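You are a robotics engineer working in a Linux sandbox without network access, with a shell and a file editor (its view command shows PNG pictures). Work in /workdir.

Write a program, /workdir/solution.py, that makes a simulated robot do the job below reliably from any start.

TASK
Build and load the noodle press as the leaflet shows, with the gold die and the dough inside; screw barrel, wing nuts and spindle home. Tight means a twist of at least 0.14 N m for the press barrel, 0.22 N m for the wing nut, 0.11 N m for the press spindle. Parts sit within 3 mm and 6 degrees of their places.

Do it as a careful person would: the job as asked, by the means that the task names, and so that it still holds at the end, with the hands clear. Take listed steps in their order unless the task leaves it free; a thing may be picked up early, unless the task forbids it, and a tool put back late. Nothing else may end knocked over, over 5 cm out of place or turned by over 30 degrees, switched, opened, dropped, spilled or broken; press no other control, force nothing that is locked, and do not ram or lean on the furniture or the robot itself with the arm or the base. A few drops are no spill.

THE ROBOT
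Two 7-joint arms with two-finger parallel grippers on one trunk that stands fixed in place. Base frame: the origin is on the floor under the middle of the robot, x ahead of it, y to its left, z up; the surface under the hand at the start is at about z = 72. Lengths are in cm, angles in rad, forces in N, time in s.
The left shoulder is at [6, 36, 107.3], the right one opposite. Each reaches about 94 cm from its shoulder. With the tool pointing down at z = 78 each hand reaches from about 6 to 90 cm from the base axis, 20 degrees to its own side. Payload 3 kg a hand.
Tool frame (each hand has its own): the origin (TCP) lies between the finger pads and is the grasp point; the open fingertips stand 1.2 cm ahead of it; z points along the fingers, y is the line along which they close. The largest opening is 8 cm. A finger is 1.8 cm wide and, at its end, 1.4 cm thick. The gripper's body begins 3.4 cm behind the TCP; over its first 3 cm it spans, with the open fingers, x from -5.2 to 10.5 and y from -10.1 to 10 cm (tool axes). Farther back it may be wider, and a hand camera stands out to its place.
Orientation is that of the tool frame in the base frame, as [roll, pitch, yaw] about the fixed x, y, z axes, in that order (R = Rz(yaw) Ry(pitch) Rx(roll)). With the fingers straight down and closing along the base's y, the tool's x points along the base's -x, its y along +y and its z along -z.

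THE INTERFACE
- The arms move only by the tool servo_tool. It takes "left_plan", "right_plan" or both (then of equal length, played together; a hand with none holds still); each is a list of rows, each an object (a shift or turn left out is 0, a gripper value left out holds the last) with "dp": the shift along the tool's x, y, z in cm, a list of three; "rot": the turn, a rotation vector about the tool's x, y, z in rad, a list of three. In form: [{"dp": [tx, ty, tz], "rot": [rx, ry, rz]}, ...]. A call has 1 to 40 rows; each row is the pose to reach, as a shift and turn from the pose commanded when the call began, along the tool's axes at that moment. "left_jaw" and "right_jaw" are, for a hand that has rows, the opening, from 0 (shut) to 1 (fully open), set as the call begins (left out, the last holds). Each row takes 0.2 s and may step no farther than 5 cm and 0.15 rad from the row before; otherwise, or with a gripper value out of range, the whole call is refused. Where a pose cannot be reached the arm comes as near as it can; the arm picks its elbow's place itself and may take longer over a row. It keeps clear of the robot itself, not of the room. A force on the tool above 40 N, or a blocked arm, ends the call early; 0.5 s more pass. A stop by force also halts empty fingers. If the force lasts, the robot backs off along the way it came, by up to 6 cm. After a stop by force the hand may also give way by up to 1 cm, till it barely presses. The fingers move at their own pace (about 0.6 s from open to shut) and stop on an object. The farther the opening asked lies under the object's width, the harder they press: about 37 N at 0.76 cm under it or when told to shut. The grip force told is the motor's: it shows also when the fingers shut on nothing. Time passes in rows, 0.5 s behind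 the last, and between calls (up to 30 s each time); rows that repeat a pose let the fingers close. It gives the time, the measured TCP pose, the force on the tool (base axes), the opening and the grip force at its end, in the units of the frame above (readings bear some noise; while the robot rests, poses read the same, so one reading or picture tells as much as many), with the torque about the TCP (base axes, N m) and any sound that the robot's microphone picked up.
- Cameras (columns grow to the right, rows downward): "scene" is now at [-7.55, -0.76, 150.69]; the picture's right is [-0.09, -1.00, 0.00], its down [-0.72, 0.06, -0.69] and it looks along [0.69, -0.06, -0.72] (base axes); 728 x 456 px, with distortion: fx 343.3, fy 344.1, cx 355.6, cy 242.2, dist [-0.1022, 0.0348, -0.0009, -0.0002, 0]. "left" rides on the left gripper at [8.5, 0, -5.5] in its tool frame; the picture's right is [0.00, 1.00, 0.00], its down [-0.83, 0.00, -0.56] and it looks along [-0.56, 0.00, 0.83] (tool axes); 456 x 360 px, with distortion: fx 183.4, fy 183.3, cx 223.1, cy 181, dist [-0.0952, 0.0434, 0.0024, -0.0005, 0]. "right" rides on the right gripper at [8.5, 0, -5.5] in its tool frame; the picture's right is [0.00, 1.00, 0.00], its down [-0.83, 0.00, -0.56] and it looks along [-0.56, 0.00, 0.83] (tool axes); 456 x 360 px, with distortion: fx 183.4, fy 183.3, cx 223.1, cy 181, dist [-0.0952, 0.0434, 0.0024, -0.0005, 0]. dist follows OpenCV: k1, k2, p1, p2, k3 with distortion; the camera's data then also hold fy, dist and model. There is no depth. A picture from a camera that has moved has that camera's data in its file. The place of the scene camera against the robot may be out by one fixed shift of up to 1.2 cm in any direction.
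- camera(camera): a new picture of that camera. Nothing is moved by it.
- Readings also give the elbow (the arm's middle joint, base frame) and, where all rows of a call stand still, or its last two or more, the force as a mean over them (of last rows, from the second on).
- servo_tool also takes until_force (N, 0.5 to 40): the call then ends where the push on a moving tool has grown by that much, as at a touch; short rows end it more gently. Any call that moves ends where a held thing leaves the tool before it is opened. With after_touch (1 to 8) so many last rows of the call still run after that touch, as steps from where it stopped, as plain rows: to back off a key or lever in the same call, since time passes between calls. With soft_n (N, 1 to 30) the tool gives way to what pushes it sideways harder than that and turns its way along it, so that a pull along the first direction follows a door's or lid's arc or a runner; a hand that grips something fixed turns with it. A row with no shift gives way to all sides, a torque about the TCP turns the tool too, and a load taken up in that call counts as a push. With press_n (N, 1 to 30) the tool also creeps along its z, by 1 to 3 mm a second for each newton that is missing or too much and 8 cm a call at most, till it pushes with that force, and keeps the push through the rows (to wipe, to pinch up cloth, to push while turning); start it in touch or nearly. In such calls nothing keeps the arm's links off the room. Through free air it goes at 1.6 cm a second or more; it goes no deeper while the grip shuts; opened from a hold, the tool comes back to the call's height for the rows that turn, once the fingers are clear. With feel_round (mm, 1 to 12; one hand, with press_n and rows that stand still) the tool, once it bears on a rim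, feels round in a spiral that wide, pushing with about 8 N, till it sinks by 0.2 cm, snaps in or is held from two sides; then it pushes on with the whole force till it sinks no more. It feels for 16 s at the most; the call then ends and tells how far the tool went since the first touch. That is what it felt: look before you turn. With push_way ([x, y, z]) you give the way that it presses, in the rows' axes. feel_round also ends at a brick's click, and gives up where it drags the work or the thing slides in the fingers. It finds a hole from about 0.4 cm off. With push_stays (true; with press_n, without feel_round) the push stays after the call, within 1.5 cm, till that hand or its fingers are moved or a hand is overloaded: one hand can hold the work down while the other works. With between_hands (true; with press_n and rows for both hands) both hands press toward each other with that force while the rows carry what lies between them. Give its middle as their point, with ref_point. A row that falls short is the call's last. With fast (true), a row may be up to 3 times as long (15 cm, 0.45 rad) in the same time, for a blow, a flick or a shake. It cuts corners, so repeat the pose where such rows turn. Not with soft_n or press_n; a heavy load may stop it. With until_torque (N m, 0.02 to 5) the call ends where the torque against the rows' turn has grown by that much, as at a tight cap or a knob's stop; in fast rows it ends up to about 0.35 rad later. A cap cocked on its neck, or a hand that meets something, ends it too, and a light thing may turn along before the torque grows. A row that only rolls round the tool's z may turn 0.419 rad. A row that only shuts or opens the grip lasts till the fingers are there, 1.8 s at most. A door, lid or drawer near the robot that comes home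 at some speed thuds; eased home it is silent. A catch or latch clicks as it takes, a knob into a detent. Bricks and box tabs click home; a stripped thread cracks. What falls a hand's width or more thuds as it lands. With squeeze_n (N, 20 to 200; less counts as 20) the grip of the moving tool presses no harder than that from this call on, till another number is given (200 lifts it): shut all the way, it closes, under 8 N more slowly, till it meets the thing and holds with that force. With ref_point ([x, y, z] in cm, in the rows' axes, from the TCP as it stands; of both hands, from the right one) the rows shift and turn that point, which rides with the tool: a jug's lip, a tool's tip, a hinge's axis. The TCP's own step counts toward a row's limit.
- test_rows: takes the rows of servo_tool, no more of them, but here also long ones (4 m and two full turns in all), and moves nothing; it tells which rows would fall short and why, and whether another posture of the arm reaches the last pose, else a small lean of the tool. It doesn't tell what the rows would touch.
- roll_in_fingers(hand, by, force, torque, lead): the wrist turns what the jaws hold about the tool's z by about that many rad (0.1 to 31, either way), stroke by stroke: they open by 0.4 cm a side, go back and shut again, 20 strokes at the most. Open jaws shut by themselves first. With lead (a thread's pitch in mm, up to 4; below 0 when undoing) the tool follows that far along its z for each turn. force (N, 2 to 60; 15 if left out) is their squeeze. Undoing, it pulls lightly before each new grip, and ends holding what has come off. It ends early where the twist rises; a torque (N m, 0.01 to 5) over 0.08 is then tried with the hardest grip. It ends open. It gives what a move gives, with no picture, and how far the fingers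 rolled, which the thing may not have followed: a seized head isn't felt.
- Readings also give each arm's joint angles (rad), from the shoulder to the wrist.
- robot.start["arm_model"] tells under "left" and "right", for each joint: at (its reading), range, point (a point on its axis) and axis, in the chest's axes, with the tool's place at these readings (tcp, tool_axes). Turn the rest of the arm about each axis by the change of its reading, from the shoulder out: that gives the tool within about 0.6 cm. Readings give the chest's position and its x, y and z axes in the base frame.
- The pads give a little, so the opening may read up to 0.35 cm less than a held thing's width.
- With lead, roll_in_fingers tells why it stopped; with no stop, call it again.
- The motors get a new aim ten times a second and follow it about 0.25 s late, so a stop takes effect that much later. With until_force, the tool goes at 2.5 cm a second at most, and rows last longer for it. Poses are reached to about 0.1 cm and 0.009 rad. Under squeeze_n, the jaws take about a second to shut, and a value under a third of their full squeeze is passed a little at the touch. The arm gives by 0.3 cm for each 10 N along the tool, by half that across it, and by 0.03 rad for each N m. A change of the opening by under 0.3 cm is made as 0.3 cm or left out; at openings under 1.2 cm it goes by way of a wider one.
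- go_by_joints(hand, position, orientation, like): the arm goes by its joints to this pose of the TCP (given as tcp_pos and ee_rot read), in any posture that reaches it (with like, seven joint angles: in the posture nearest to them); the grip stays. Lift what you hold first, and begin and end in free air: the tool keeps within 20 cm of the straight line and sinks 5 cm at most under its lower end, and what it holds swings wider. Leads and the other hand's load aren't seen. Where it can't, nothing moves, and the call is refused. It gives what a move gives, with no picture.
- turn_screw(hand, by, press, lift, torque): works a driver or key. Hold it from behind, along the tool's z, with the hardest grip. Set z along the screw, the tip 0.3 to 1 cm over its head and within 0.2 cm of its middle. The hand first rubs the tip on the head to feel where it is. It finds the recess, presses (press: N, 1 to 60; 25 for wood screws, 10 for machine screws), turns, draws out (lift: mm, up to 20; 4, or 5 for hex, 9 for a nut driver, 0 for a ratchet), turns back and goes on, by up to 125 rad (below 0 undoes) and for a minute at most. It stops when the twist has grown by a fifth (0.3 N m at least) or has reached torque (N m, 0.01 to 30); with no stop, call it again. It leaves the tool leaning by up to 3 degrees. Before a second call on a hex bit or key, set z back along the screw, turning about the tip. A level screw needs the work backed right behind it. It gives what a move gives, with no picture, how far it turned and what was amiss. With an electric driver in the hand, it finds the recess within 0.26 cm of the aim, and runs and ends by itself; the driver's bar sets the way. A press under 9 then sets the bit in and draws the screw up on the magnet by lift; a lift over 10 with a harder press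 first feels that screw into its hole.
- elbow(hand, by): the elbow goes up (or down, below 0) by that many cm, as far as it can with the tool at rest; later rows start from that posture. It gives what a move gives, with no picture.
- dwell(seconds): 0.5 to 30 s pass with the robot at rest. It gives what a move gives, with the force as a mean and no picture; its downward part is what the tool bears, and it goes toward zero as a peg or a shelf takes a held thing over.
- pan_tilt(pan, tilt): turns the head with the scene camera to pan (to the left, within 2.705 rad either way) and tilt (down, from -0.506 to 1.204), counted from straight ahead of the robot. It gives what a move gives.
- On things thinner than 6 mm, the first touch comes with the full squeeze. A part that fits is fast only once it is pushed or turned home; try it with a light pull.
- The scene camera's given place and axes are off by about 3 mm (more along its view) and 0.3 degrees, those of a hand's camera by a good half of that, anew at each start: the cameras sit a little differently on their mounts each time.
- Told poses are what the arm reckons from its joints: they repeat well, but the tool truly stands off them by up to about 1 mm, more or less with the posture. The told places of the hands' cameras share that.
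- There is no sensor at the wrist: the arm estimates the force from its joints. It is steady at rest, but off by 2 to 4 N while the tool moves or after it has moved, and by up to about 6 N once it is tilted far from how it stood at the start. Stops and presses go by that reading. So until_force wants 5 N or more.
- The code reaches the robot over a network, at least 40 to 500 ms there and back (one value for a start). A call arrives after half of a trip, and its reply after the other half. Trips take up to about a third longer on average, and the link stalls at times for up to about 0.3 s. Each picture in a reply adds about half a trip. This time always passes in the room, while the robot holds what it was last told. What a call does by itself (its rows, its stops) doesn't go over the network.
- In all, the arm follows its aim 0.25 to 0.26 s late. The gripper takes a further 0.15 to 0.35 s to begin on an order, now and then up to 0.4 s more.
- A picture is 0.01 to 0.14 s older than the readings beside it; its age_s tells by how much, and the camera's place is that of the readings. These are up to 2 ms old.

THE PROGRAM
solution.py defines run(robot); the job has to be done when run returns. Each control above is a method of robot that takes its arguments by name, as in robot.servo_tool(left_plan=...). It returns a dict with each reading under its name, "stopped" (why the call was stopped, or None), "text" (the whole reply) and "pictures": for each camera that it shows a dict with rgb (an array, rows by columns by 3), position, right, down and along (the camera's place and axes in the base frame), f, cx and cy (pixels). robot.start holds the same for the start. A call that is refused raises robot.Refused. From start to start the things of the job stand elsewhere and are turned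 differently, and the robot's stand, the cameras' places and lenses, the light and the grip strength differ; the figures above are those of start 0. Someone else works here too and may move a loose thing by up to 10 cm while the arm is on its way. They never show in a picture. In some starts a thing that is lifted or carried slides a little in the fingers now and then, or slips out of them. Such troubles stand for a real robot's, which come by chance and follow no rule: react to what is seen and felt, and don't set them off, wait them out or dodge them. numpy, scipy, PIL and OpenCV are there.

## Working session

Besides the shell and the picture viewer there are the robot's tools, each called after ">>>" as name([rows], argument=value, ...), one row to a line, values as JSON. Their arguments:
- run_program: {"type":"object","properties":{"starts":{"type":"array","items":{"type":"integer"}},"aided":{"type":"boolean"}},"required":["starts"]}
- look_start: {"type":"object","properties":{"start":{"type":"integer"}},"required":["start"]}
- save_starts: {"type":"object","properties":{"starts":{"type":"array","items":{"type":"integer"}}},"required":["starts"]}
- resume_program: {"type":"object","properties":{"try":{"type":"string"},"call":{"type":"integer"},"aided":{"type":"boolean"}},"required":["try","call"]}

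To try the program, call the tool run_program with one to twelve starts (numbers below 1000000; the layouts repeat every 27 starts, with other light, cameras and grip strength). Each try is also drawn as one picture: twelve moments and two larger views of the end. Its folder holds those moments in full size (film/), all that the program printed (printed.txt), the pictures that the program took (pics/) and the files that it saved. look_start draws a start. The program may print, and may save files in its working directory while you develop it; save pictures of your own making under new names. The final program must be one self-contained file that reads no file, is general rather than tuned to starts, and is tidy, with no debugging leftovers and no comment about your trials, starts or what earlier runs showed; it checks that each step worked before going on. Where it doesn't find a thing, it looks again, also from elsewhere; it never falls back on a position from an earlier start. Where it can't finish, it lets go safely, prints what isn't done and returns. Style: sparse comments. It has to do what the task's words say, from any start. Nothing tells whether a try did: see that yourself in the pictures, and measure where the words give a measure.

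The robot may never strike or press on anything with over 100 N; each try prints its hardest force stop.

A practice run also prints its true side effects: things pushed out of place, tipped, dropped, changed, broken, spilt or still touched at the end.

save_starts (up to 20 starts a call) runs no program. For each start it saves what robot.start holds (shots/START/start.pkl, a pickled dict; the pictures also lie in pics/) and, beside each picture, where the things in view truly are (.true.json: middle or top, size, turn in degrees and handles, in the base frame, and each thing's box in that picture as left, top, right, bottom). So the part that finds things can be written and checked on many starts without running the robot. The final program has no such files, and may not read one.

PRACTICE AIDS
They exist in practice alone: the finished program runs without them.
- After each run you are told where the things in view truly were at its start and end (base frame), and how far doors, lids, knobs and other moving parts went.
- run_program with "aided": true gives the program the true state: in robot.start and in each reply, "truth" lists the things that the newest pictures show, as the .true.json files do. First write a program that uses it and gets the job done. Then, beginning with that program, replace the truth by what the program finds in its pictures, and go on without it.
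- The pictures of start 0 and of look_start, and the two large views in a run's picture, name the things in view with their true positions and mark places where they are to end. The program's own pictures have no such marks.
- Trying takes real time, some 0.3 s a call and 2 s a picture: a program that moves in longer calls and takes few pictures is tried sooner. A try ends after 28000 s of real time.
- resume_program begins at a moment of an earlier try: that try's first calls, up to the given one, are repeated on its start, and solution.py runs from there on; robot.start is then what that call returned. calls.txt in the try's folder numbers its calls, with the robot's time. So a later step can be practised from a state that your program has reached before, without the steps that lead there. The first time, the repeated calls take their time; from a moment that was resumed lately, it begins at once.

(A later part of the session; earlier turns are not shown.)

```bash
cd /workdir; cut -c1-220 runs/035_start14/log.txt
```

```text
  18 #18 v7 survey bridge 1.04 [81.98 18.51 74.52] t0 y-89.9 ERR [-0.02  0.01 -0.08] t0 y-90
  18 #18 v7 survey yoke 0.98 [72.95 18.51 74.27] t0 y-90.2 ERR [-0.05  0.01 -0.13] t0 y-90
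  18 #18 v7 survey cup 1.06 [ 58.13 -35.97  74.22] t12 ERR [-0.07 -0.07 -0.08] t11
  18 #18 v7 survey piston 1.00 [ 63.23 -20.64  74.1 ] t0 ERR [-0.07 -0.04  0.  ] t0
  18 #18 v7 survey die 1.01 [62.74  6.72 73.1 ] t0 ERR [-0.06 -0.08  0.  ] t0
  18 #18 v7 survey spindle 0.40 [ 90.87 -35.59  73.93] t90 ERR [-0.13  0.01  0.03] t90 y161
  18 #18 v7 survey ribbon die 1.07 [63.96 21.99 73.1 ] t0 ERR [-0.04 -0.01  0.  ] t0
  18 #18 v7 survey barrel 0.86 [ 70.95 -25.32  75.5 ] t0 ERR [-0.05 -0.02  0.  ] t0
  18 #18 v7 survey dough 0.92 [ 73.97 -31.69  74.2 ] t0 ERR [-0.13  0.01  0.  ] t0
  18 #18 v7 survey nut 0.69 [67.31 -0.45 73.33] t87 ERR [-0.09 -0.05 -0.07] t90 y39
  18 #18 v7 survey nut 0.65 [ 56.34 -11.09  72.79] t90 ERR [-0.06 -0.09 -0.01] t90 y143
== cup at call 18
  51 #20 v8 look cup 1.00 [ 58.03 -35.82  74.38] t11 ERR [-0.17  0.08  0.08] t11
  53 #22 v9 look cup 0.97 [ 58.07 -35.83  74.3 ] t11 ERR [-0.13  0.07  0.  ] t11
  53 #22 v9 both cup 0.98 [ 58.05 -35.83  74.33] t11 ERR [-0.15  0.07  0.03] t11
  53 #22 v9 move cup 1.68 [ 58.05 -35.83  74.33] t11 right hold((0, 0, 0), 5.5, 'seat') [ 62.98 -27.65  75.45]
  61 #25 v9 grip cup 5.72 17.20 [0.01 0.08 0.04]
  71 #32 v10 look cup 1.00 [ 63.11 -27.73  74.4 ] t0 ERR [-0.19  0.07  0.  ] t0
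  73 #34 v11 look cup 0.94 [ 63.1  -27.74  74.4 ] t0 ERR [-0.2   0.06  0.  ] t0
  73 #34 v11 both cup 0.97 [ 63.11 -27.74  74.4 ] t0 ERR [-0.19  0.06  0.  ] t0
  73 #34 v11 move cup 0.75 [ 63.11 -27.74  74.4 ] t0 right hold((0, 0, 0), 5.5, 'seat') False
  80 #37 v11 grip cup 5.72 17.10 [ 0.04 -0.06  0.02]
  87 #40 v12 held cup 0.51 [77.46 -3.04 77.84] t0 ERR [-0.14  0.06 -0.06] t0 163.65 [-0.04 -0.07  0.02] 0.98
  87 #40 v12 stand stand 0.68 [77.33 -3.05 72.57] t0 y-89.9 ERR [-0.17 -0.05] t0 y-90 276.77
  92 #44 v12 lower cup -0.06 [77.3  -3.02 75.33] t0 [0.5, -0.3, 3.4]
  94 #47 v13 stand stand 0.75 [77.36 -3.05 72.62] t0 y-89.8 ERR [-0.14 -0.05] t0 y-90 323.68
  94 #47 v13 seated cup 0.50 [77.39 -3.06 75.29] t1 ERR [-0.11 -0.06 -0.11] t0 [ 0.03 -0.01 -0.11] 115.85 0.94
== bridge at call 47
 103 #50 v14 look bridge 0.99 [82.   18.52 74.66] t0 y-90.0 ERR [-0.    0.02  0.06] t0 y-90
 106 #52 v15 look bridge 0.96 [82.03 18.51 74.64] t0 y-90.0 ERR [0.03 0.01 0.04] t0 y-90
 106 #52 v15 both bridge 0.98 [82.02 18.51 74.65] t0 y-90.0 ERR [0.02 0.01 0.05] t0 y-90
 106 #52 v15 move bridge 0.00 [82.02 18.51 74.65] t0 y-90.0 left hold((0, -2.03, 0), 1.75, 'seat') False
 114 #55 v15 grip bridge 1.77 28.80 [ 0.03 -0.06  0.01]
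 119 #58 v16 held bridge 0.73 [77.25 -3.09 93.71] t0 y-90.8 ERR [0.05 0.01 0.01] t0 y-91 152.48 [-0.01  0.03  0.07] 0.99
 119 #58 v16 stand stand 0.97 [77.47 -2.95 72.6 ] t0 y-90.1 ERR [-0.03  0.05] t0 y-90 26.03
 128 #61 v16 lower bridge -0.05 [77.48 -2.96 79.96] t0 y-90.2 [3.1, -0.6, 0.1]
 131 #64 v17 stand stand 0.72 [77.5  -2.97 72.67] t0 y-90.0 ERR [-0.    0.03] t0 y-90 169.47
 131 #64 v17 seated bridge 0.88 [77.45 -3.01 80.03] t0 y-89.9 ERR [ 0.05 -0.01  0.03] t0 y-90 [-0.05 -0.04  0.03] 167.47 0.85
== die at call 64
 140 #67 v18 look die 1.05 [62.63  6.78 73.1 ] t0 ERR [-0.17 -0.02  0.  ] t0
 143 #69 v19 look die 1.03 [62.64  6.83 73.1 ] t0 ERR [-0.16  0.03  0.  ] t0
 143 #69 v19 both die 1.04 [62.64  6.81 73.1 ] t0 ERR [-0.16  0.01  0.  ] t0
 143 #69 v19 move die 1.50 [62.64  6.81 73.1 ] t0 right hold((0, 0, 0), 3.6, 'seat') False
 149 #72 v19 grip die 3.46 29.60 [-0.02 -0.    0.05]
 153 #75 v20 held die 0.54 [77.57 -3.06 83.26] t1 ERR [-0.03 -0.06 -0.14] t0 38.94 [-0.11 -0.01  0.07] 0.65
 153 #75 v20 stand stand 0.70 [77.34 -3.02 72.6 ] t0 y-89.8 ERR [-0.16 -0.02] t0 y-90 138.05
 158 #79 v20 lower die 0.13 [77.33 -3.05 80.83] t0 [2.3, -0.7, 0.4]
 160 #82 v21 stand stand 0.60 [77.37 -3.05 72.6 ] t0 y-89.8 ERR [-0.13 -0.05] t0 y-90 194.15
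 160 #82 v21 seated die 0.68 [77.33 -3.11 80.66] t2 ERR [-0.07 -0.01 -0.04] t0 [-0.04 -0.06 -0.04] 32.73 0.82
== barrel at call 82
 163 #84 v22 look barrel 0.94 [ 70.88 -25.28  75.5 ] t0 ERR [-0.12  0.02  0.  ] t0
 166 #86 v23 look barrel 0.85 [ 70.87 -25.27  75.5 ] t0 ERR [-0.13  0.03  0.  ] t0
 166 #86 v23 both barrel 0.89 [ 70.87 -25.27  75.5 ] t0 ERR [-0.13  0.03  0.  ] t0
 166 #86 v23 move barrel 2.25 [ 70.87 -25.27  75.5 ] t0 right hold((0, 0, 0), 4.0, 'seat') False
 172 #89 v23 grip barrel 4.06 28.80 [ 0.   -0.06  0.04]
 177 #92 v24 held barrel 0.58 [77.54 -3.17 86.26] t0 ERR [-0.06  0.03 -0.04] t0 153.76 [-0.09 -0.02  0.05] 0.82
 177 #92 v24 stand stand 0.61 [77.34 -3.02 72.6 ] t0 y-89.8 ERR [-0.16 -0.02] t0 y-90 191.50
 183 #96 v24 lower barrel 0.42 [77.32 -3.   83.52] t0 [1.4, 0.5, 0.8]
 183 #96 v24 sweep barrel 2.73 0.43
 190 #100 v24 stroke barrel 0.00 -0.20 3.95 [-2.3, -5.7, 5.9]
 196 #103 v24 stroke barrel 1.00 0.08 4.03 [-0.9, -6.9, 0.4]
 202 #106 v24 stroke barrel 2.00 -0.13 4.06 [1.6, -6.1, 3.4]
 208 #108 v24 stroke barrel 3.00 -0.15 3.95 [0.6, -7.8, -0.5]
 214 #111 v24 stroke barrel 4.00 -0.10 4.06 [1.5, -5.2, -0.2]
 219 #114 v24 stroke barrel 5.00 -0.12 4.00 [2.5, -3.9, 0.2]
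 225 #116 v24 stroke barrel 6.00 -0.02 3.95 [-3.3, -7.6, 2.7]
 232 #119 v24 stroke barrel 7.00 -0.07 4.08 [3.4, -1.8, -1.3]
 239 #122 v24 stroke barrel 8.00 0.08 4.06 [2.8, -2.7, -0.6]
 243 #125 v24 more screw 0.63 3.95 28.90
 246 #128 v25 stand stand 0.63 [77.21 -3.14 72.55] t0 y-94.6 ERR [-0.09  0.06] t0 y85 217.16
 246 #128 v25 seated barrel 0.68 [77.26 -3.12 83.14] t0 ERR [-0.04  0.08  0.04] t0 [0.05 0.01 0.04] 124.09 0.68
== dough at call 128
 254 #131 v26 look dough 0.99 [ 73.96 -31.56  74.2 ] t0 ERR [-0.14  0.14  0.  ] t0
 256 #133 v27 look dough 0.94 [ 73.97 -31.56  74.2 ] t0 ERR [-0.13  0.14  0.  ] t0
 256 #133 v27 both dough 0.97 [ 73.97 -31.56  74.2 ] t0 ERR [-0.13  0.14  0.  ] t0
 256 #133 v27 move dough 0.00 [ 73.97 -31.56  74.2 ] t0 right hold((0, 0, 0), 2.78, 'seat') False
 264 #137 v27 grip dough 2.78 1.00 [0.02 0.03 0.04]
   > stop: stopped in row 1 (right hand): the held thing left the tool; the commanded pose is now the measured one
 265 #139 v28 held dough 0.64 [ 73.89 -31.87  75.13] t6 ERR [-0.11 -0.17 -0.17] t0 41.35 [-0.28 -0.    0.17] 0.81
 269 #141 v29 held dough 0.57 [77.1  -2.94 89.59] t8 ERR [-0.1  -0.04 -0.21] t6 41.43 [ 0.18 -0.05  0.03] 0.54
 269 #141 v29 stand stand 0.67 [77.14 -3.21 72.57] t0 y-94.7 ERR [-0.16 -0.01] t0 y85 150.77
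 271 #143 v30 held dough 0.58 [77.06 -3.28 89.63] t1 ERR [-0.14  0.02 -0.17] t14 41.12 [ 0.02  0.02 -0.02] 0.62
 271 #143 v30 stand stand 0.60 [77.15 -3.2  72.59] t0 y-94.6 ERR [-0.15  0.  ] t0 y85 123.30
 275 #147 v30 lower dough 3.86 [77.16 -3.25 86.66] t0 [0.8, 0.1, 0.8]
 277 #150 v31 stand stand 0.63 [77.14 -3.19 72.56] t0 y-94.7 ERR [-0.16  0.01] t0 y85 142.23
 277 #150 v31 seated dough 0.37 [77.16 -2.89 82.64] t1 ERR [-0.24  0.11 -0.16] t0 [ 0.02  0.29 -0.16] 26.87 0.20
== piston at call 150
 280 #152 v32 look piston 0.83 [ 63.14 -20.57  74.1 ] t0 ERR [-0.16  0.03  0.  ] t0
 282 #154 v33 look piston 0.87 [ 63.16 -20.58  74.1 ] t0 ERR [-0.14  0.02  0.  ] t0
 282 #154 v33 both piston 0.85 [ 63.16 -20.58  74.1 ] t0 ERR [-0.14  0.02  0.  ] t0
 282 #154 v33 move piston 2.25 [ 63.16 -20.58  74.1 ] t0 right hold((0, 0, 0), 1.68, 'seat') False
 288 #157 v33 grip piston 1.69 29.40 [0.   0.08 0.04]
 292 #160 v34 held piston 0.48 [77.18 -3.4  89.53] t9 ERR [-0.02 -0.1  -0.17] t1 57.16 [-0.22 -0.02  0.07] 0.87
 292 #160 v34 stand stand 0.68 [77.18 -3.2  72.66] t0 y-94.8 ERR [-0.12 -0.  ] t0 y85 164.06
 293 #162 v35 held piston 0.51 [77.26 -3.17 89.42] t0 ERR [ 0.06 -0.17 -0.18] t9 59.46 [-0.01 -0.03  0.07] 0.89
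 293 #162 v35 stand stand 0.70 [77.16 -3.19 72.51] t0 y-94.6 ERR [-0.14  0.01] t0 y85 222.16
 297 #164 v35 lower piston 0.24 [77.1  -3.24 86.14] t0 [2.4, -2.5, 0.5]
 300 #167 v36 stand stand 0.73 [77.14 -3.2  72.59] t0 y-94.6 ERR [-0.16  0.  ] t0 y85 203.63
 300 #167 v36 seated piston 0.43 [77.27 -3.23 85.76] t1 ERR [-0.13 -0.03 -0.14] t0 [ 0.13 -0.03 -0.14] 58.18 0.53
== yoke at call 167
 308 #170 v37 look yoke 1.02 [73.01 18.54 74.41] t0 y-90.1 ERR [0.01 0.04 0.01] t0 y-90
 312 #172 v38 look yoke 1.02 [73.01 18.53 74.44] t0 y-90.0 ERR [0.01 0.03 0.04] t0 y-90
 312 #172 v38 both yoke 1.02 [73.01 18.53 74.44] t0 y-90.0 ERR [0.01 0.03 0.04] t0 y-90
 312 #172 v38 move yoke 1.25 [73.01 18.53 74.44] t0 y-90.0 left hold((0, 0, 0), 3.0, 'seat') [63.02  7.15 74.  ]
 322 #175 v38 grip yoke 2.99 29.30 [-0.04  0.04 -0.01]
 339 #183 v39 look yoke 1.05 [63.01  7.11 73.04] t0 y-105.2 ERR [-0.09  0.01 -0.16] t0 y-105
 343 #185 v40 look yoke 1.05 [63.    7.12 73.06] t0 y-105.2 ERR [-0.1   0.02 -0.14] t0 y-105
 343 #185 v40 both yoke 1.05 [63.01  7.12 73.05] t0 y-105.2 ERR [-0.09  0.02 -0.15] t0 y-105
 343 #185 v40 move yoke 0.00 [63.01  7.12 73.05] t0 y-105.2 right hold((0, 0, 0), 3.0, 'seat') False
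 352 #188 v40 grip yoke 2.99 29.30 [ 0.03 -0.02 -0.14]
 356 #191 v41 held yoke 0.80 [77.  -3.2 93.7] t0 y-94.5 ERR [-0.1 -0.  -0.1] t0 y-95 93.28 [0.08 0.04 0.01] 0.89
 356 #191 v41 stand stand 0.00 [77.14 -3.2  72.6 ] t0 y-94.6 ERR [-0.16  0.  ] t0 y85 0.00
 363 #195 v41 lower yoke -0.14 [77.2  -3.25 88.66] t0 y-94.7 [1.0, 0.9, 2.2]
 366 #198 v42 stand stand 0.79 [77.24 -3.18 72.63] t0 y-94.8 ERR [-0.06  0.02] t0 y85 118.88
 366 #198 v42 seated yoke 0.86 [77.22 -3.22 88.64] t0 y-94.6 ERR [-0.08  0.08 -0.16] t0 y-95 [-0.02 -0.04 -0.16] 110.43 0.99
== nut at call 198
 374 #201 v43 look nut 0.64 [64.64 -3.64 73.42] t90 ERR [0.04 0.06 0.02] t90 y-82
 378 #203 v44 look nut 0.84 [64.67 -3.65 73.42] t90 ERR [0.07 0.05 0.02] t90 y-82
 380 #205 v45 look nut 0.84 [64.62 -3.67 73.42] t90 ERR [0.02 0.03 0.02] t90 y-82
 380 #205 v45 both nut 0.83 [64.63 -3.67 73.42] t90 ERR [0.03 0.03 0.02] t90 y-82
 380 #205 v45 move nut 15.30 [64.63 -3.67 73.42] t90 left hold((0, 0, 0.75), 3.7, 'tip up') [ 61.37 -14.14  74.76]
 387 #208 v45 grip nut 3.64 29.40 [-0.02 -0.07 -0.11]
 407 #216 v46 look nut 0.53 [ 61.23 -14.31  73.65] t0 ERR [-0.17 -0.11  0.05] t0 y18
 408 #218 v47 look nut 0.45 [ 61.19 -14.03  73.65] t0 ERR [-0.21  0.17  0.05] t0 y18
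 408 #218 v47 wide nut 0.45 [ 61.19 -14.03  73.65] t0 ERR [-0.21  0.17  0.05] t0 y18
 408 #218 v47 both nut 0.47 [ 61.19 -14.02  73.65] t0 ERR [-0.21  0.18  0.05] t0 y18
 414 #222 v49 closely nut 0.52 [ 61.18 -14.11  73.65] t0 ERR [-0.22  0.09  0.05] t0 y18
 417 #224 v50 look nut 0.51 [ 61.16 -14.04  73.65] t0 ERR [-0.24  0.16  0.05] t0 y18
 419 #226 v51 look nut 0.43 [ 61.17 -14.01  73.65] t0 ERR [-0.23  0.19  0.05] t0 y18
 419 #226 v51 wide nut 0.43 [ 61.17 -14.01  73.65] t0 ERR [-0.23  0.19  0.05] t0 y18
 419 #226 v51 both nut 0.46 [ 61.17 -14.02  73.65] t0 ERR [-0.23  0.18  0.05] t0 y18
 423 #230 v53 closely nut 0.51 [ 61.16 -14.06  73.65] t0 ERR [-0.24  0.14  0.05] t0 y18
 426 #232 v54 look nut 0.54 [ 61.29 -14.28  73.65] t0 ERR [-0.11 -0.08  0.05] t0 y18
 428 #234 v55 look nut 0.42 [ 61.19 -14.03  73.65] t0 ERR [-0.21  0.17  0.05] t0 y18
 428 #234 v55 wide nut 0.42 [ 61.19 -14.03  73.65] t0 ERR [-0.21  0.17  0.05] t0 y18
 428 #234 v55 both nut 0.56 [ 61.19 -14.03  73.65] t0 ERR [-0.21  0.17  0.05] t0 y18
 428 #234 v55 move nut 0.00 [ 61.19 -14.03  73.65] t0 right hold((0, 0, 0), 3.8, 'seat') False
 439 #238 v55 grip nut 1.59 28.60 [-0.   -0.02 -0.06]
!! nut: the fingers did not close on the nut as planned
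== nut at call 240
 443 #242 v56 look nut 0.61 [ 61.23 -13.92  73.65] t0 ERR [-0.07  0.18  0.05] t0 y18
 445 #244 v57 look nut 0.59 [ 61.25 -13.96  73.65] t0 ERR [-0.05  0.14  0.05] t0 y18
 445 #244 v57 both nut 0.59 [ 61.25 -13.95  73.65] t0 ERR [-0.05  0.15  0.05] t0 y18
 445 #244 v57 move nut 0.00 [ 61.25 -13.95  73.65] t0 right hold((0, 0, 0), 3.8, 'seat') False
 452 #247 v57 grip nut 3.74 29.00 [-0.   -0.02 -0.03]
 457 #250 v58 held nut 0.57 [ 76.85 -10.07  93.97] t0 ERR [ 0.05  0.13 -0.03] t0 y115 62.95 [ 0.21 -0.02 -0.03] 0.75
 457 #250 v58 stand stand 0.76 [77.19 -3.13 72.59] t0 y-94.6 ERR [-0.11  0.07] t0 y85 147.95
 461 #252 v58 lower nut 0.78 [ 76.77 -10.07  91.23] t0 [1.1, 0.9, 1.3]
 461 #252 v58 sweep nut 3.75 -1.50 3.59
 471 #255 v58 stroke nut 0.00 -0.26 1.92 0.00 None [ 0.02 -0.01  1.16] [2.4, -1.0, -0.1]
 477 #257 v58 stroke nut 1.00 -0.03 1.61 7.80 None [ 0.01 -0.05  1.01] [0.7, 0.4, -1.3]
 480 #259 v58 more screw 0.03 1.59 15.90
 481 #260 v58 more screw 0.05 1.59 16.30
 482 #261 v58 more screw 0.08 1.59 15.90
 483 #262 v58 more screw 0.04 1.59 16.90
 484 #263 v58 more screw -0.02 1.59 16.10
 485 #264 v58 more screw -0.06 1.59 16.40
 492 #266 v58 stroke nut 2.00 -0.13 1.90 0.10 None [0.01 0.01 0.89] [0.6, -0.9, -0.2]
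 498 #268 v58 stroke nut 3.00 -0.18 1.92 0.80 None [-0.05 -0.04  0.96] [3.8, 0.5, -1.2]
 506 #270 v58 stroke nut 4.00 -0.05 1.90 0.10 None [ 0.04 -0.01  0.94] [0.5, -0.1, -1.0]
 512 #272 v58 stroke nut 5.00 -0.09 1.90 1.00 None [ 0.01 -0.03  0.78] [-0.2, -1.2, -0.7]
 518 #274 v58 stroke nut 6.00 0.07 1.90 1.00 None [0.   0.02 0.86] [0.6, -0.5, 0.1]
 524 #276 v58 stroke nut 7.00 -0.09 1.90 0.10 None [0.05 0.02 0.78] [0.7, -0.2, -0.2]
 530 #278 v58 stroke nut 8.00 0.01 1.92 0.10 None [0.03 0.03 0.73] [1.0, -0.4, -0.7]
 536 #280 v58 stroke nut 9.00 -0.06 1.61 7.50 None [ 0.01 -0.03  0.57] [1.1, -0.9, -2.8]
 538 #282 v58 more screw -0.01 1.59 16.60
 539 #283 v58 more screw 0.15 1.59 16.30
 540 #284 v58 more screw 0.13 1.59 16.40
 541 #285 v58 more screw 0.00 1.59 16.20
 542 #286 v58 more screw 0.01 1.59 16.30
 543 #287 v58 more screw -0.22 1.59 16.70
 550 #289 v58 stroke nut 10.00 -0.11 1.92 0.10 None [0.01 0.07 0.5 ] [1.2, -0.8, 1.2]
   > stop: stopped in row 8 (right hand): the torque grew by the amount asked; the commanded pose is now the measured one
 556 #291 v58 stroke nut 11.00 -0.05 2.81 0.00 stopped in row 8 (right hand): the torque grew by the amount asked; the commanded pose is now the measured one [0.05 0.05 0.5 ] [2.4, 0.2, 0.6]
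 559 #293 v58 more screw 0.13 1.61 17.50
 559 #294 v58 more screw 0.20 1.64 18.50
 560 #295 v58 more screw 0.22 1.66 19.10
 562 #296 v58 more screw 0.46 1.72 17.60
 565 #299 v59 stand stand 0.80 [77.17 -3.11 72.63] t0 y-95.3 ERR [-0.03  0.09] t0 y85 123.09
 565 #299 v59 seated nut 0.25 [ 76.58 -10.16  90.5 ] t1 ERR [-0.02 -0.06  0.1 ] t0 y-12 [ 0.06 -0.08  0.05] 34.30 0.19
== nut at call 299
 574 #302 v60 look nut 0.68 [ 56.37 -11.07  72.82] t90 ERR [-0.03 -0.07  0.02] t90 y143
 577 #304 v61 look nut 0.70 [ 56.43 -10.97  72.9 ] t80 ERR [0.03 0.03 0.1 ] t90 y143
 577 #304 v61 both nut 0.69 [ 56.37 -11.03  72.95] t88 ERR [-0.03 -0.03  0.15] t90 y143
 577 #304 v61 move nut 14.29 [ 56.37 -11.03  72.95] t88 left hold((0, 0, 0.75), 3.7, 'tip up') [ 59.41 -11.65  74.91]
 586 #307 v61 grip nut 3.69 28.90 [ 0.1   0.01 -0.11]
 597 #314 v62 look nut 0.55 [ 59.89 -11.52  73.65] t0 ERR [-0.01  0.08  0.05] t0 y85
 599 #316 v63 look nut 0.55 [ 59.83 -11.52  73.65] t0 ERR [-0.07  0.08  0.05] t0 y85
 599 #316 v63 both nut 0.54 [ 59.84 -11.52  73.65] t0 ERR [-0.06  0.08  0.05] t0 y85
 599 #316 v63 move nut 0.00 [ 59.84 -11.52  73.65] t0 left hold((0, 0, 0), 3.8, 'seat') False
 608 #320 v63 grip nut 3.74 29.00 [ 0.04 -0.08 -0.  ]
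 615 #324 v64 held nut 0.60 [77.49  3.85 93.95] t1 ERR [-0.01 -0.05  0.05] t0 y-12 58.74 [ 0.17  0.03 -0.05] 0.84
 615 #324 v64 stand stand 0.85 [77.22 -3.17 72.6 ] t0 y-95.5 ERR [0.02 0.03] t0 y85 49.67
 620 #328 v64 lower nut 0.86 [77.89  3.71 91.31] t0 [0.3, 0.7, -1.1]
 620 #328 v64 sweep nut 1.43 -3.87 1.34
 630 #331 v64 stroke nut 0.00 -0.05 1.90 1.40 None [-0.   0.   1.1] [1.6, 0.1, -2.1]
 637 #333 v64 stroke nut 1.00 0.21 1.92 0.00 None [-0.11 -0.03  1.1 ] [-0.4, 0.6, -2.0]
 643 #335 v64 stroke nut 2.00 0.14 1.64 7.30 None [0.01 0.05 1.04] [2.3, -0.7, -1.0]
 645 #337 v64 more screw 0.20 1.61 16.50
 646 #338 v64 more screw 0.17 1.61 16.50
 647 #339 v64 more screw 0.18 1.61 16.60
 647 #340 v64 more screw 0.10 1.61 16.40
 648 #341 v64 more screw 0.18 1.59 16.50
 649 #342 v64 more screw 0.14 1.59 16.60
 656 #344 v64 stroke nut 3.00 0.06 1.64 4.30 None [-0.    0.02  0.86] [0.9, 0.6, -2.7]
 662 #346 v64 stroke nut 4.00 0.20 2.16 0.00 None [ 0.01 -0.02  0.98] [1.7, 0.5, -0.3]
 668 #348 v64 stroke nut 5.00 0.03 1.90 0.40 None [0.02 0.01 0.8 ] [-0.6, 0.1, -2.8]
 674 #350 v64 stroke nut 6.00 -0.04 1.92 1.20 None [-0.03  0.07  0.65] [0.9, 0.9, -0.9]
 684 #352 v64 stroke nut 7.00 0.19 1.61 7.70 None [-0.01  0.04  0.65] [1.2, 3.1, -0.9]
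 686 #354 v64 more screw 0.19 1.61 16.30
 687 #355 v64 more screw 0.19 1.61 16.50
 688 #356 v64 more screw 0.41 1.61 15.90
 690 #359 v65 stand stand 0.70 [77.28 -3.16 72.64] t0 y-95.4 ERR [0.08 0.04] t0 y85 110.12
 690 #359 v65 seated nut 0.24 [78.03  3.74 90.53] t1 ERR [ 0.13 -0.06 -0.07] t0 y119 [ 0.09 -0.07  0.08] 37.27 0.32
== spindle at call 359
 699 #362 v66 look spindle 0.47 [ 90.94 -35.53  74.03] t89 ERR [-0.06  0.07  0.13] t90 y161
 702 #364 v67 look spindle 0.62 [ 90.95 -35.56  73.93] t90 ERR [-0.05  0.04  0.03] t90 y161
 702 #364 v67 both spindle 0.55 [ 90.95 -35.56  73.93] t90 ERR [-0.05  0.04  0.03] t90 y161
 702 #364 v67 move spindle 14.54 [ 90.95 -35.56  73.93] t90 right hold((0, 0, 2.35), 1.6, '') [ 71.63 -25.36  76.79]
 709 #367 v67 grip spindle 1.56 29.30 [-0.01  0.07 -0.  ]
 720 #374 v68 look spindle 0.55 [ 72.15 -27.72  74.53] t90 ERR [-0.05 -0.02  0.03] t90 y-168
 723 #376 v69 look spindle 0.65 [ 72.11 -27.62  74.55] t85 ERR [-0.09  0.08  0.05] t90 y-168
 723 #376 v69 both spindle 0.59 [ 72.09 -27.64  74.72] t84 ERR [-0.11  0.06  0.22] t90 y-168
 723 #376 v69 move spindle 3.18 [ 72.09 -27.64  74.72] t84 right hold((0, 0, 2.45), 4.2, 'tip up') [ 82.28 -29.06  79.06]
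 729 #379 v69 grip spindle 4.42 29.20 [ 0.01 -0.02  0.02]
 735 #382 v70 held spindle 0.56 [ 82.79 -28.83  80.39] t5 ERR [ 0.09  0.07 -0.11] t6 y112 113.04 [-0.22  0.02  0.38] 0.72
 735 #382 v70 block block 0.66 [ 82.51 -28.9   72.49] t0 135.20
 741 #385 v70 lower spindle 0.07 [ 82.48 -28.91  75.97] t0 [4.9, -3.9, 1.1]
 748 #389 v71 look spindle 0.43 [ 82.3  -28.98  75.7 ] t2 ERR [-0.1   0.02 -0.2 ] t0 y112
 750 #391 v72 look spindle 0.47 [ 82.31 -28.99  75.7 ] t2 ERR [-0.09  0.01 -0.2 ] t0 y112
 750 #391 v72 both spindle 0.45 [ 82.31 -28.95  75.71] t3 ERR [-0.09  0.05 -0.19] t0 y112
 750 #391 v72 move spindle 0.00 [ 82.31 -28.95  75.71] t3 right hold((0, 0, 2.35), 4.2, 'seat') False
 756 #394 v72 grip spindle 4.37 28.60 [ 0.01 -0.02 -0.03]
 766 #398 v73 held spindle 0.40 [77.17 -3.27 94.61] t1 ERR [-0.23 -0.07 -0.29] t1 y53 101.35 [-0.19 -0.    0.  ] 0.78
 766 #398 v73 stand stand 0.81 [77.11 -3.12 72.6 ] t0 y-95.2 ERR [-0.09  0.08] t0 y85 112.65
 771 #402 v73 lower spindle 0.01 [77.02 -3.32 91.11] t0 [-4.0, -3.9, 1.0]
 771 #402 v73 sweep spindle 3.88 -1.42 3.78
 785 #408 v74 stroke spindle 0.00 [77.11 -3.12 91.1 ] t0 ERR [-0.09  0.08  0.  ] t0 y-64 0.01 4.37 -0.43 None [ 0.2  -0.14  2.5 ] [6.1, -2.1, 3.3]
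 787 #410 v74 more screw 0.03 4.37 17.20
 788 #411 v74 more screw -0.01 4.37 16.90
 788 #412 v74 more screw -0.12 4.37 17.30
 789 #413 v74 more screw -0.09 4.37 17.30
 790 #414 v74 more screw -0.17 4.37 17.00
 791 #415 v74 more screw -0.14 4.37 17.50
 800 #420 v75 stroke spindle 1.00 [77.11 -3.12 91.1 ] t0 ERR [-0.09  0.08  0.1 ] t0 y46 0.04 4.19 -0.42 None [ 0.08 -0.07  2.35] [1.2, -5.0, 3.0]
 802 #422 v75 more screw 0.14 4.19 19.20
 803 #423 v75 more screw 0.01 4.19 19.80
 804 #424 v75 more screw -0.03 4.19 19.80
 804 #425 v75 more screw -0.07 4.19 19.90
 805 #426 v75 more screw 0.05 4.19 19.50
 806 #427 v75 more screw 0.07 4.19 19.20
 816 #432 v76 stroke spindle 2.00 [77.11 -3.12 91.1 ] t0 ERR [-0.09  0.08  0.2 ] t0 y156 0.08 3.87 -0.42 None [ 0.   -0.02  2.16] [-0.8, -3.7, 2.0]
 826 #436 v77 stroke spindle 3.00 [77.11 -3.12 91.1 ] t0 ERR [-0.09  0.08  0.3 ] t0 y-84 -0.03 3.87 -0.41 None [ 0.03 -0.05  1.94] [0.0, -3.2, 0.9]
   > stop: stopped in row 17 (right hand): the torque grew by the amount asked; the commanded pose is now the measured one
 836 #440 v78 stroke spindle 4.00 [77.11 -3.12 91.1 ] t0 ERR [-0.09  0.08  0.4 ] t0 y66 0.08 4.26 -0.13 stopped in row 17 (right hand): the torque grew by the amount asked; the commanded pose is now the measured one [ 0.
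 838 #442 v78 more screw -0.07 4.26 17.50
 839 #443 v78 more screw 0.01 4.26 17.80
 840 #444 v78 more screw -0.08 4.26 17.70
 841 #445 v78 more screw 0.16 4.26 17.60
 841 #446 v78 more screw 0.10 4.26 17.30
 842 #447 v78 more screw 0.50 4.29 17.80
 845 #450 v79 stand stand 0.72 [77.01 -3.12 72.62] t0 y-95.6 ERR [-0.19 -0.02] t0 y84 112.62
 845 #450 v79 seated spindle 0.45 [76.95 -3.08 90.59] t4 ERR [-0.25  0.12 -0.01] t0 y57 [-0.07  0.04 -0.51] 64.57 0.46
FINAL [('press bridge', [77.2, -3.1, 80.0], 0), ('round-hole die', [77.2, -3.2, 80.7], 0), ('noodle cup', [77.2, -3.1, 75.4], 0), ('noodle dough roll', [77.3, -3.1, 82.8], 0), ('piston', [77.2, -3.1, 85.9], 0), ('press y
OVER spindle 26.2 0.66/3.85 1.28/3.85 1.16/3.93 1.28/3.95 1.07/4.03 1.21/4.06 1.12/4.11 1.10/4.16 1.08/4.19 1.04/4.24 0.97/4.24 0.76/4.29 0.86/4.29 0.37/4.32 0.84/4.32 0.78/4.34 0.82/4.34 0.12/4.34 0.50/4.34 0.58/4.34 0.
[('press spindle', [78.0, -3.5, 90.6], 51.0)]
!! The press is built and loaded.
```

```bash
cd /workdir; grep -n "" runs/035_start11/log.txt | sed -n '/== nut/,$p' | cut -c1-200 | head -120; grep -h -A3 FINAL runs/035_start*/log.txt | cut -c1-900
```

```text
126:== nut at call 220
127: 493 #223 v48 look nut 0.74 [ 82.1  -19.71  73.42] t90 ERR [-0.   -0.11  0.02] t90 y-173
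128: 496 #225 v49 look nut 0.75 [ 82.16 -19.65  73.42] t90 ERR [ 0.06 -0.05  0.02] t90 y-173
129: 496 #225 v49 both nut 0.74 [ 82.17 -19.65  73.42] t90 ERR [ 0.07 -0.05  0.02] t90 y-173
130: 496 #225 v49 move nut 16.10 [ 82.17 -19.65  73.42] t90 right hold((0, 0, 0.75), 3.7, 'tip up') [ 62.94 -18.17  73.92]
131: 508 #228 v49 grip nut 3.59 44.80 [ 0.03 -0.02 -0.09]
132: 529 #237 v50 look nut 0.79 [ 63.05 -18.95  73.42] t90 ERR [ 0.05 -0.05  0.02] t90 y-173
133: 532 #239 v51 look nut 0.82 [ 63.03 -18.94  73.42] t90 ERR [ 0.03 -0.04  0.02] t90 y-173
134: 532 #239 v51 both nut 0.80 [ 63.07 -18.96  73.42] t90 ERR [ 0.07 -0.06  0.02] t90 y-173
135: 532 #239 v51 move nut 14.07 [ 63.07 -18.96  73.42] t90 left hold((0, 0, 0.75), 3.7, 'tip up') [ 62.5  -18.72  74.76]
136: 540 #242 v51 grip nut 3.61 44.90 [ 0.07 -0.03 -0.18]
137: 559 #250 v52 look nut 0.44 [ 62.59 -18.75  73.65] t0 ERR [-0.11  0.05  0.05] t0 y87
138: 559 #250 v52 wide nut 0.44 [ 62.59 -18.75  73.65] t0 ERR [-0.11  0.05  0.05] t0 y87
139: 562 #252 v53 look nut 0.34 [ 62.45 -18.26  73.42] t90 ERR [-0.25  0.54 -0.18] t0 y87
140: 562 #252 v53 wide nut 0.34 [ 62.4  -18.17  73.42] t90 ERR [-0.3   0.63 -0.18] t0 y87
141: 562 #252 v53 both nut 0.42 [ 62.59 -18.75  73.65] t0 ERR [-0.11  0.05  0.05] t0 y87
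142: 569 #256 v55 closely nut 0.49 [ 62.64 -18.72  73.65] t0 ERR [-0.06  0.08  0.05] t0 y87
143: 593 #273 v63 again spindle 0.52 [ 69.21 -22.65  74.53] t90 ERR [-0.09  0.05  0.03] t90 y87
144: 593 #273 v63 again ribbon die 1.06 [63.82 22.12 73.1 ] t0 ERR [-0.18  0.12  0.  ] t0
145: 593 #273 v63 again nut 0.76 [69.17 11.76 73.42] t90 ERR [-0.13  0.06  0.02] t90 y-89
146: 593 #273 v63 survey nut 0.29 [86.77 -0.52 73.89] t104 ERR [ 17.47 -12.22   0.49] t90 y-89
147: 611 #277 v65 closely nut 0.51 [ 62.59 -18.69  73.65] t0 ERR [-0.11  0.11  0.05] t0 y87
148: 622 #281 v66 look nut 0.44 [ 63.22 -18.86  73.65] t180 ERR [ 0.52 -0.06  0.05] t0 y87
149: 622 #281 v66 wide nut 0.52 [ 53.95 -17.85  72.82] t90 ERR [-8.75  0.95 -0.78] t0 y87
150: 631 #284 v67 look nut 0.24 [ 54.02 -20.56  72.82] t90 ERR [-8.68 -1.76 -0.78] t0 y87
151: 631 #284 v67 wide nut 0.29 [ 62.39 -18.59  73.42] t90 ERR [-0.31  0.21 -0.18] t0 y87
152: 634 #286 v68 look nut 0.00
153: 634 #286 v68 wide nut 0.45 [ 62.59 -18.16  73.42] t90 ERR [-0.11  0.64 -0.18] t0 y87
154: 634 #286 v68 both nut 0.00
155: 641 #290 v70 closely nut 0.35 [ 63.83 -18.35  73.42] t90 ERR [ 1.13  0.45 -0.18] t0 y87
156: 665 #307 v78 again spindle 0.49 [ 69.21 -22.64  74.53] t90 ERR [-0.09  0.06  0.03] t90 y87
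157: 665 #307 v78 again ribbon die 1.06 [63.81 22.13 73.1 ] t0 ERR [-0.19  0.13  0.  ] t0
158: 665 #307 v78 again nut 0.76 [69.16 11.76 73.42] t90 ERR [-0.14  0.06  0.02] t90 y-89
159: 665 #307 v78 survey nut 0.27 [86.79 -2.04 73.83] t112 ERR [ 17.49 -13.74   0.43] t90 y-89
160: 683 #311 v80 closely nut 0.54 [ 62.61 -18.68  73.65] t0 ERR [-0.09  0.12  0.05] t0 y87
161: 694 #315 v81 look nut 0.46 [ 63.22 -18.84  73.65] t180 ERR [ 0.52 -0.04  0.05] t0 y87
162: 694 #315 v81 wide nut 0.63 [ 53.19 -10.97  72.82] t90 ERR [-9.51  7.83 -0.78] t0 y87
163: 705 #318 v82 look nut 0.00
164: 705 #318 v82 wide nut 0.49 [ 62.7  -18.77  73.65] t0 ERR [-0.    0.03  0.05] t0 y87
165: 708 #320 v83 look nut 0.00
166: 708 #320 v83 wide nut 0.44 [ 62.6  -18.72  73.65] t0 ERR [-0.1   0.08  0.05] t0 y87
167: 708 #320 v83 both nut 0.00
168: 716 #324 v85 closely nut 0.37 [ 63.61 -19.22  73.42] t90 ERR [ 0.91 -0.42 -0.18] t0 y87
169: 743 #341 v93 again spindle 0.53 [ 69.21 -22.65  74.53] t90 ERR [-0.09  0.05  0.03] t90 y87
170: 743 #341 v93 again ribbon die 1.06 [63.82 22.13 73.1 ] t0 ERR [-0.18  0.13  0.  ] t0
171: 743 #341 v93 again nut 0.75 [69.18 11.77 73.42] t90 ERR [-0.12  0.07  0.02] t90 y-89
172: 743 #341 v93 survey nut 0.21 [86.02 13.49 73.42] t90 ERR [16.72  1.79  0.02] t90 y-89
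173: 756 #345 v95 closely nut 0.58 [ 62.64 -18.78  73.65] t0 ERR [-0.06  0.02  0.05] t0 y87
174: 760 #347 v96 look nut 0.43 [ 62.78 -18.81  73.65] t0 ERR [ 0.08 -0.01  0.05] t0 y87
175: 760 #347 v96 wide nut 0.63 [ 53.23 -10.99  72.82] t90 ERR [-9.47  7.81 -0.78] t0 y87
176: 769 #350 v97 look nut 0.00
177: 769 #350 v97 wide nut 0.47 [ 62.71 -18.75  73.65] t0 ERR [0.01 0.05 0.05] t0 y87
178: 772 #352 v98 look nut 0.00
179: 772 #352 v98 wide nut 0.44 [ 62.62 -18.73  73.65] t0 ERR [-0.08  0.07  0.05] t0 y87
180: 772 #352 v98 both nut 0.00
181: 779 #356 v100 closely nut 0.36 [ 63.57 -19.23  73.42] t90 ERR [ 0.87 -0.43 -0.18] t0 y87
182: 807 #373 v108 again spindle 0.51 [ 69.22 -22.65  74.53] t90 ERR [-0.08  0.05  0.03] t90 y87
183: 807 #373 v108 again ribbon die 1.05 [63.83 22.13 73.1 ] t0 ERR [-0.17  0.13  0.  ] t0
184: 807 #373 v108 again nut 0.76 [69.19 11.75 73.42] t90 ERR [-0.11  0.05  0.02] t90 y-89
185: 807 #373 v108 survey nut 0.21 [86.22 13.73 73.22] t79 ERR [16.92  2.03 -0.18] t90 y-89
186: 825 #377 v110 closely nut 0.50 [ 62.62 -18.74  73.65] t0 ERR [-0.08  0.06  0.05] t0 y87
187:!! nut: the nut could not be taken the right way
188:== nut at call 378
189: 832 #381 v111 look nut 0.42 [ 62.74 -18.83  73.65] t0 ERR [ 0.04 -0.03  0.05] t0 y87
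190: 832 #381 v111 wide nut 0.49 [ 54.09 -17.95  72.82] t90 ERR [-8.61  0.85 -0.78] t0 y87
191: 835 #383 v112 look nut 0.39 [ 62.81 -18.85  73.65] t0 ERR [ 0.11 -0.05  0.05] t0 y87
192: 835 #383 v112 wide nut 0.63 [ 54.17 -15.63  72.82] t90 ERR [-8.53  3.17 -0.78] t0 y87
193: 846 #386 v113 look nut 0.00
194: 846 #386 v113 wide nut 0.53 [ 62.67 -18.81  73.65] t0 ERR [-0.03 -0.01  0.05] t0 y87
195: 853 #389 v114 look nut 0.41 [ 62.8  -18.86  73.65] t0 ERR [ 0.1  -0.06  0.05] t0 y87
196: 853 #389 v114 wide nut 0.51 [ 54.08 -17.89  72.82] t90 ERR [-8.62  0.91 -0.78] t0 y87
197: 862 #392 v115 look nut 0.20 [ 53.98 -21.04  72.82] t90 ERR [-8.72 -2.24 -0.78] t0 y87
198: 862 #392 v115 wide nut 0.30 [ 64.08 -18.25  73.42] t90 ERR [ 1.38  0.55 -0.18] t0 y87
199: 865 #394 v116 look nut 0.00
200: 865 #394 v116 wide nut 0.55 [ 62.96 -19.92  73.42] t90 ERR [ 0.26 -1.12 -0.18] t0 y87
201: 874 #397 v117 look nut 0.66 [ 62.71 -18.59  73.65] t0 ERR [0.01 0.21 0.05] t0 y87
202: 876 #399 v118 look nut 0.61 [ 62.66 -18.61  73.65] t0 ERR [-0.04  0.19  0.05] t0 y87
203: 876 #399 v118 both nut 0.63 [ 62.67 -18.61  73.65] t0 ERR [-0.03  0.19  0.05] t0 y87
204: 889 #403 v119 look nut 0.44 [ 62.79 -18.79  73.65] t0 ERR [0.09 0.01 0.05] t0 y87
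205: 889 #403 v119 wide nut 0.59 [ 54.09 -11.18  72.82] t90 ERR [-8.61  7.62 -0.78] t0 y87
206: 901 #406 v120 look nut 0.00
207: 901 #406 v120 wide nut 0.51 [ 62.7  -18.79  73.65] t0 ERR [0.   0.01 0.05] t0 y87
208: 908 #409 v121 look nut 0.43 [ 62.79 -18.84  73.65] t0 ERR [ 0.09 -0.04  0.05] t0 y87
209: 908 #409 v121 wide nut 0.52 [ 54.11 -18.63  72.82] t90 ERR [-8.59  0.17 -0.78] t0 y87
210: 917 #412 v122 look nut 0.18 [ 53.87 -20.39  72.82] t90 ERR [-8.83 -1.59 -0.78] t0 y87
211: 917 #412 v122 wide nut 0.44 [ 62.6  -18.7   73.65] t0 ERR [-0.1   0.1   0.05] t0 y87
212: 920 #414 v123 look nut 0.00
213: 920 #414 v123 wide nut 0.44 [ 62.61 -18.03  73.42] t90 ERR [-0.09  0.77 -0.18] t0 y87
214: 920 #414 v123 both nut 0.26 [ 54.02 -21.77  72.82] t90 ERR [-8.68 -2.97 -0.78] t0 y87
215: 927 #418 v125 closely nut 0.38 [ 63.77 -18.14  73.42] t90 ERR [ 1.07  0.66 -0.18] t0 y87
216: 951 #435 v133 again spindle 0.49 [ 69.21 -22.66  74.53] t90 ERR [-0.09  0.04  0.03] t90 y87
217: 951 #435 v133 again ribbon die 1.04 [63.83 22.12 73.1 ] t0 ERR [-0.17  0.12  0.  ] t0
218: 951 #435 v133 again nut 0.77 [69.18 11.77 73.42] t90 ERR [-0.12  0.07  0.02] t90 y-89
219: 951 #435 v133 survey nut 0.21 [86.02 13.52 73.42] t90 ERR [16.72  1.82  0.02] t90 y-89
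220: 968 #439 v135 closely nut 0.57 [ 62.65 -18.62  73.65] t0 ERR [-0.05  0.18  0.05] t0 y87
221: 980 #443 v136 look nut 0.45 [ 63.22 -18.84  73.65] t180 ERR [ 0.52 -0.04  0.05] t0 y87
222: 980 #443 v136 wide nut 0.62 [ 53.19 -10.85  72.82] t90 ERR [-9.51  7.95 -0.78] t0 y87
223:!! nut: the nut could not be taken the right way
224:== nut at call 444
225: 991 #447 v137 look nut 0.81 [69.34 11.89 73.42] t90 ERR [0.04 0.19 0.02] t90 y-89
226: 995 #449 v138 look nut 0.84 [69.31 11.84 73.42] t90 ERR [0.01 0.14 0.02] t90 y-89
227: 995 #449 v138 both nut 0.81 [69.32 11.86 73.42] t90 ERR [0.02 0.16 0.02] t90 y-89
228:1005 #452 v139 look nut 0.78 [69.42 11.58 73.42] t90 ERR [ 0.12 -0.12  0.02] t90 y-89
229:1008 #454 v140 look nut 0.80 [69.4  11.58 73.42] t90 ERR [ 0.1  -0.12  0.02] t90 y-89
230:1008 #454 v140 both nut 0.79 [69.4  11.59 73.42] t90 ERR [ 0.1  -0.11  0.02] t90 y-89
231:1008 #454 v140 move nut 2.07 [69.4  11.59 73.42] t90 left hold((0, 0, -0.25), 1.56, '') [63.17 12.99 73.92]
232:1027 #458 v140 grip nut 1.48 44.70 [ 0.03  0.01 -0.12]
233:1044 #466 v141 look nut 0.76 [63.06 13.08 73.42] t90 ERR [ 0.16 -0.02  0.02] t90 y-91
234:1047 #468 v142 look nut 0.80 [63.06 13.08 73.42] t90 ERR [ 0.16 -0.02  0.02] t90 y-91
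235:1047 #468 v142 both nut 0.78 [63.06 13.08 73.42] t90 ERR [ 0.16 -0.02  0.02] t90 y-91
236:1047 #468 v142 move nut 11.82 [63.06 13.08 73.42] t90 right hold((0, 0, 0.75), 3.7, 'tip up') [62.6  12.54 74.75]
237:1054 #471 v142 grip nut 3.51 45.00 [ 0.02  0.   -0.1 ]
238:1067 #478 v143 look nut 0.55 [61.66 11.14 73.65] t0 ERR [ 0.06 -0.06  0.05] t0 y-125
239:1071 #480 v144 look nut 0.45 [61.81 11.74 73.42] t90 ERR [ 0.21  0.54 -0.18] t0 y-125
240:1071 #480 v144 wide nut 0.45 [61.81 11.74 73.42] t90 ERR [ 0.21  0.54 -0.18] t0 y-125
241:1074 #482 v145 look nut 0.45 [61.62 11.26 73.65] t0 ERR [0.02 0.06 0.05] t0 y-125
242:1074 #482 v145 wide nut 0.45 [61.62 11.26 73.65] t0 ERR [0.02 0.06 0.05] t0 y-125
243:1074 #482 v145 both nut 0.49 [61.62 11.26 73.65] t0 ERR [0.02 0.06 0.05] t0 y-125
244:1080 #486 v147 closely nut 0.52 [61.62 11.25 73.65] t0 ERR [0.02 0.05 0.05] t0 y-125
245:1092 #489 v148 look nut 0.00
FINAL [('press bridge', [77.2, -3.1, 80.0], 0), ('round-hole die', [77.2, -3.2, 80.7], 0), ('noodle cup', [77.2, -3.1, 75.4], 0), ('noodle dough roll', [77.3, -3.1, 82.8], 0), ('piston', [77.2, -3.1, 85.9], 0), ('press yoke', [77.2, -3.2, 88.8], 0), ('press barrel', [77.2, -3.1, 83.1], 0), ('wing nut', [76.5, -10.1, 90.4], 0), ('wing nut', [77.9, 3.9, 90.6], 0), ('press spindle', [77.2, -3.2, 90.6], 0), ('press stand', [77.2, -3.1, 81.7], 0), ('noodle press kit board', [73.0, -3.0, 73.7], 0), ('ribbon die', [64.0, 22.0, 73.1], 0)]
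OVER spindle 26.2 0.66/3.85 1.28/3.85 1.16/3.93 1.28/3.95 1.07/4.03 1.21/4.06 1.12/4.11 1.10/4.16 1.08/4.19 1.04/4.24 0.97/4.24 0.76/4.29 0.86/4.29 0.37/4.32 0.84/4.32 0.78/4.34 0.82/4.34 0.12/4.34 0.50/4.34 0.58/4.34 0.12/3.90 0.32/3.85
[('press spindle', [78.0, -3.5, 90.6], 51.0)]
!! The press is built and loaded.
--
FINAL [('press bridge', [77.6, -3.0, 80.0], 0), ('round-hole die', [77.6, -3.0, 80.7], 0), ('noodle cup', [77.6, -2.9, 75.4], 0), ('noodle dough roll', [77.5, -3.1, 82.8], 0), ('piston', [77.6, -3.0, 85.9], 0), ('press yoke', [77.7, -3.0, 88.8], 0), ('press barrel', [77.6, -3.0, 83.1], 0), ('wing nut', [77.0, -10.0, 90.4], 0), ('wing nut', [78.2, 4.0, 90.4], 0), ('press spindle', [77.7, -3.0, 90.6], 0), ('press stand', [77.6, -3.0, 81.7], 0), ('noodle press kit board', [73.0, -3.0, 73.7], 0), ('ribbon die', [64.0, 22.0, 73.1], 0)]
OVER spindle 42.3 0.97/3.83 1.52/3.83 1.66/3.89 1.76/3.94 1.56/4.00 1.62/4.03 1.60/4.09 1.46/4.12 1.40/4.15 1.46/4.18 1.13/4.21 1.31/4.23 1.27/4.26 0.91/4.26 1.11/4.29 1.06/4.29 0.95/4.32 0.82/4.32 0.87/4.32 0.00/4.26 0.08/4.12 0.11/4.03
[('press spindle', [78.3, -3.0, 90.6], 69.0)]
!! The press is built and loaded.
--
FINAL [('press bridge', [77.5, -2.7, 80.0], 0), ('round-hole die', [77.4, -2.7, 80.7], 0), ('noodle cup', [77.5, -2.7, 75.4], 0), ('noodle dough roll', [77.3, -2.8, 82.8], 0), ('piston', [77.5, -2.7, 85.9], 0), ('press yoke', [77.4, -2.7, 88.8], 0), ('press barrel', [77.5, -2.7, 83.1], 0), ('wing nut', [78.4, 4.2, 90.4], 0), ('wing nut', [76.6, -9.7, 90.4], 0), ('press spindle', [77.4, -2.7, 90.6], 0), ('press stand', [77.5, -2.7, 81.7], 0), ('noodle press kit board', [73.0, -2.9, 73.7], 0), ('ribbon die', [64.0, 22.2, 73.1], 0)]
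OVER spindle 35.2 0.74/3.85 1.14/3.85 1.27/3.90 1.26/3.95 1.24/3.98 1.26/4.03 1.23/4.08 1.26/4.11 0.95/4.13 1.22/4.16 0.97/4.21 1.04/4.21 0.93/4.24 0.82/4.24 0.80/4.26 0.75/4.29 0.72/4.29 0.67/4.29 -0.20/4.29 0.00/4.13 0.09/4.08 0.19/4.00
[('press spindle', [76.7, -2.8, 90.6], 13.0)]
!! The press is built and loaded.
```

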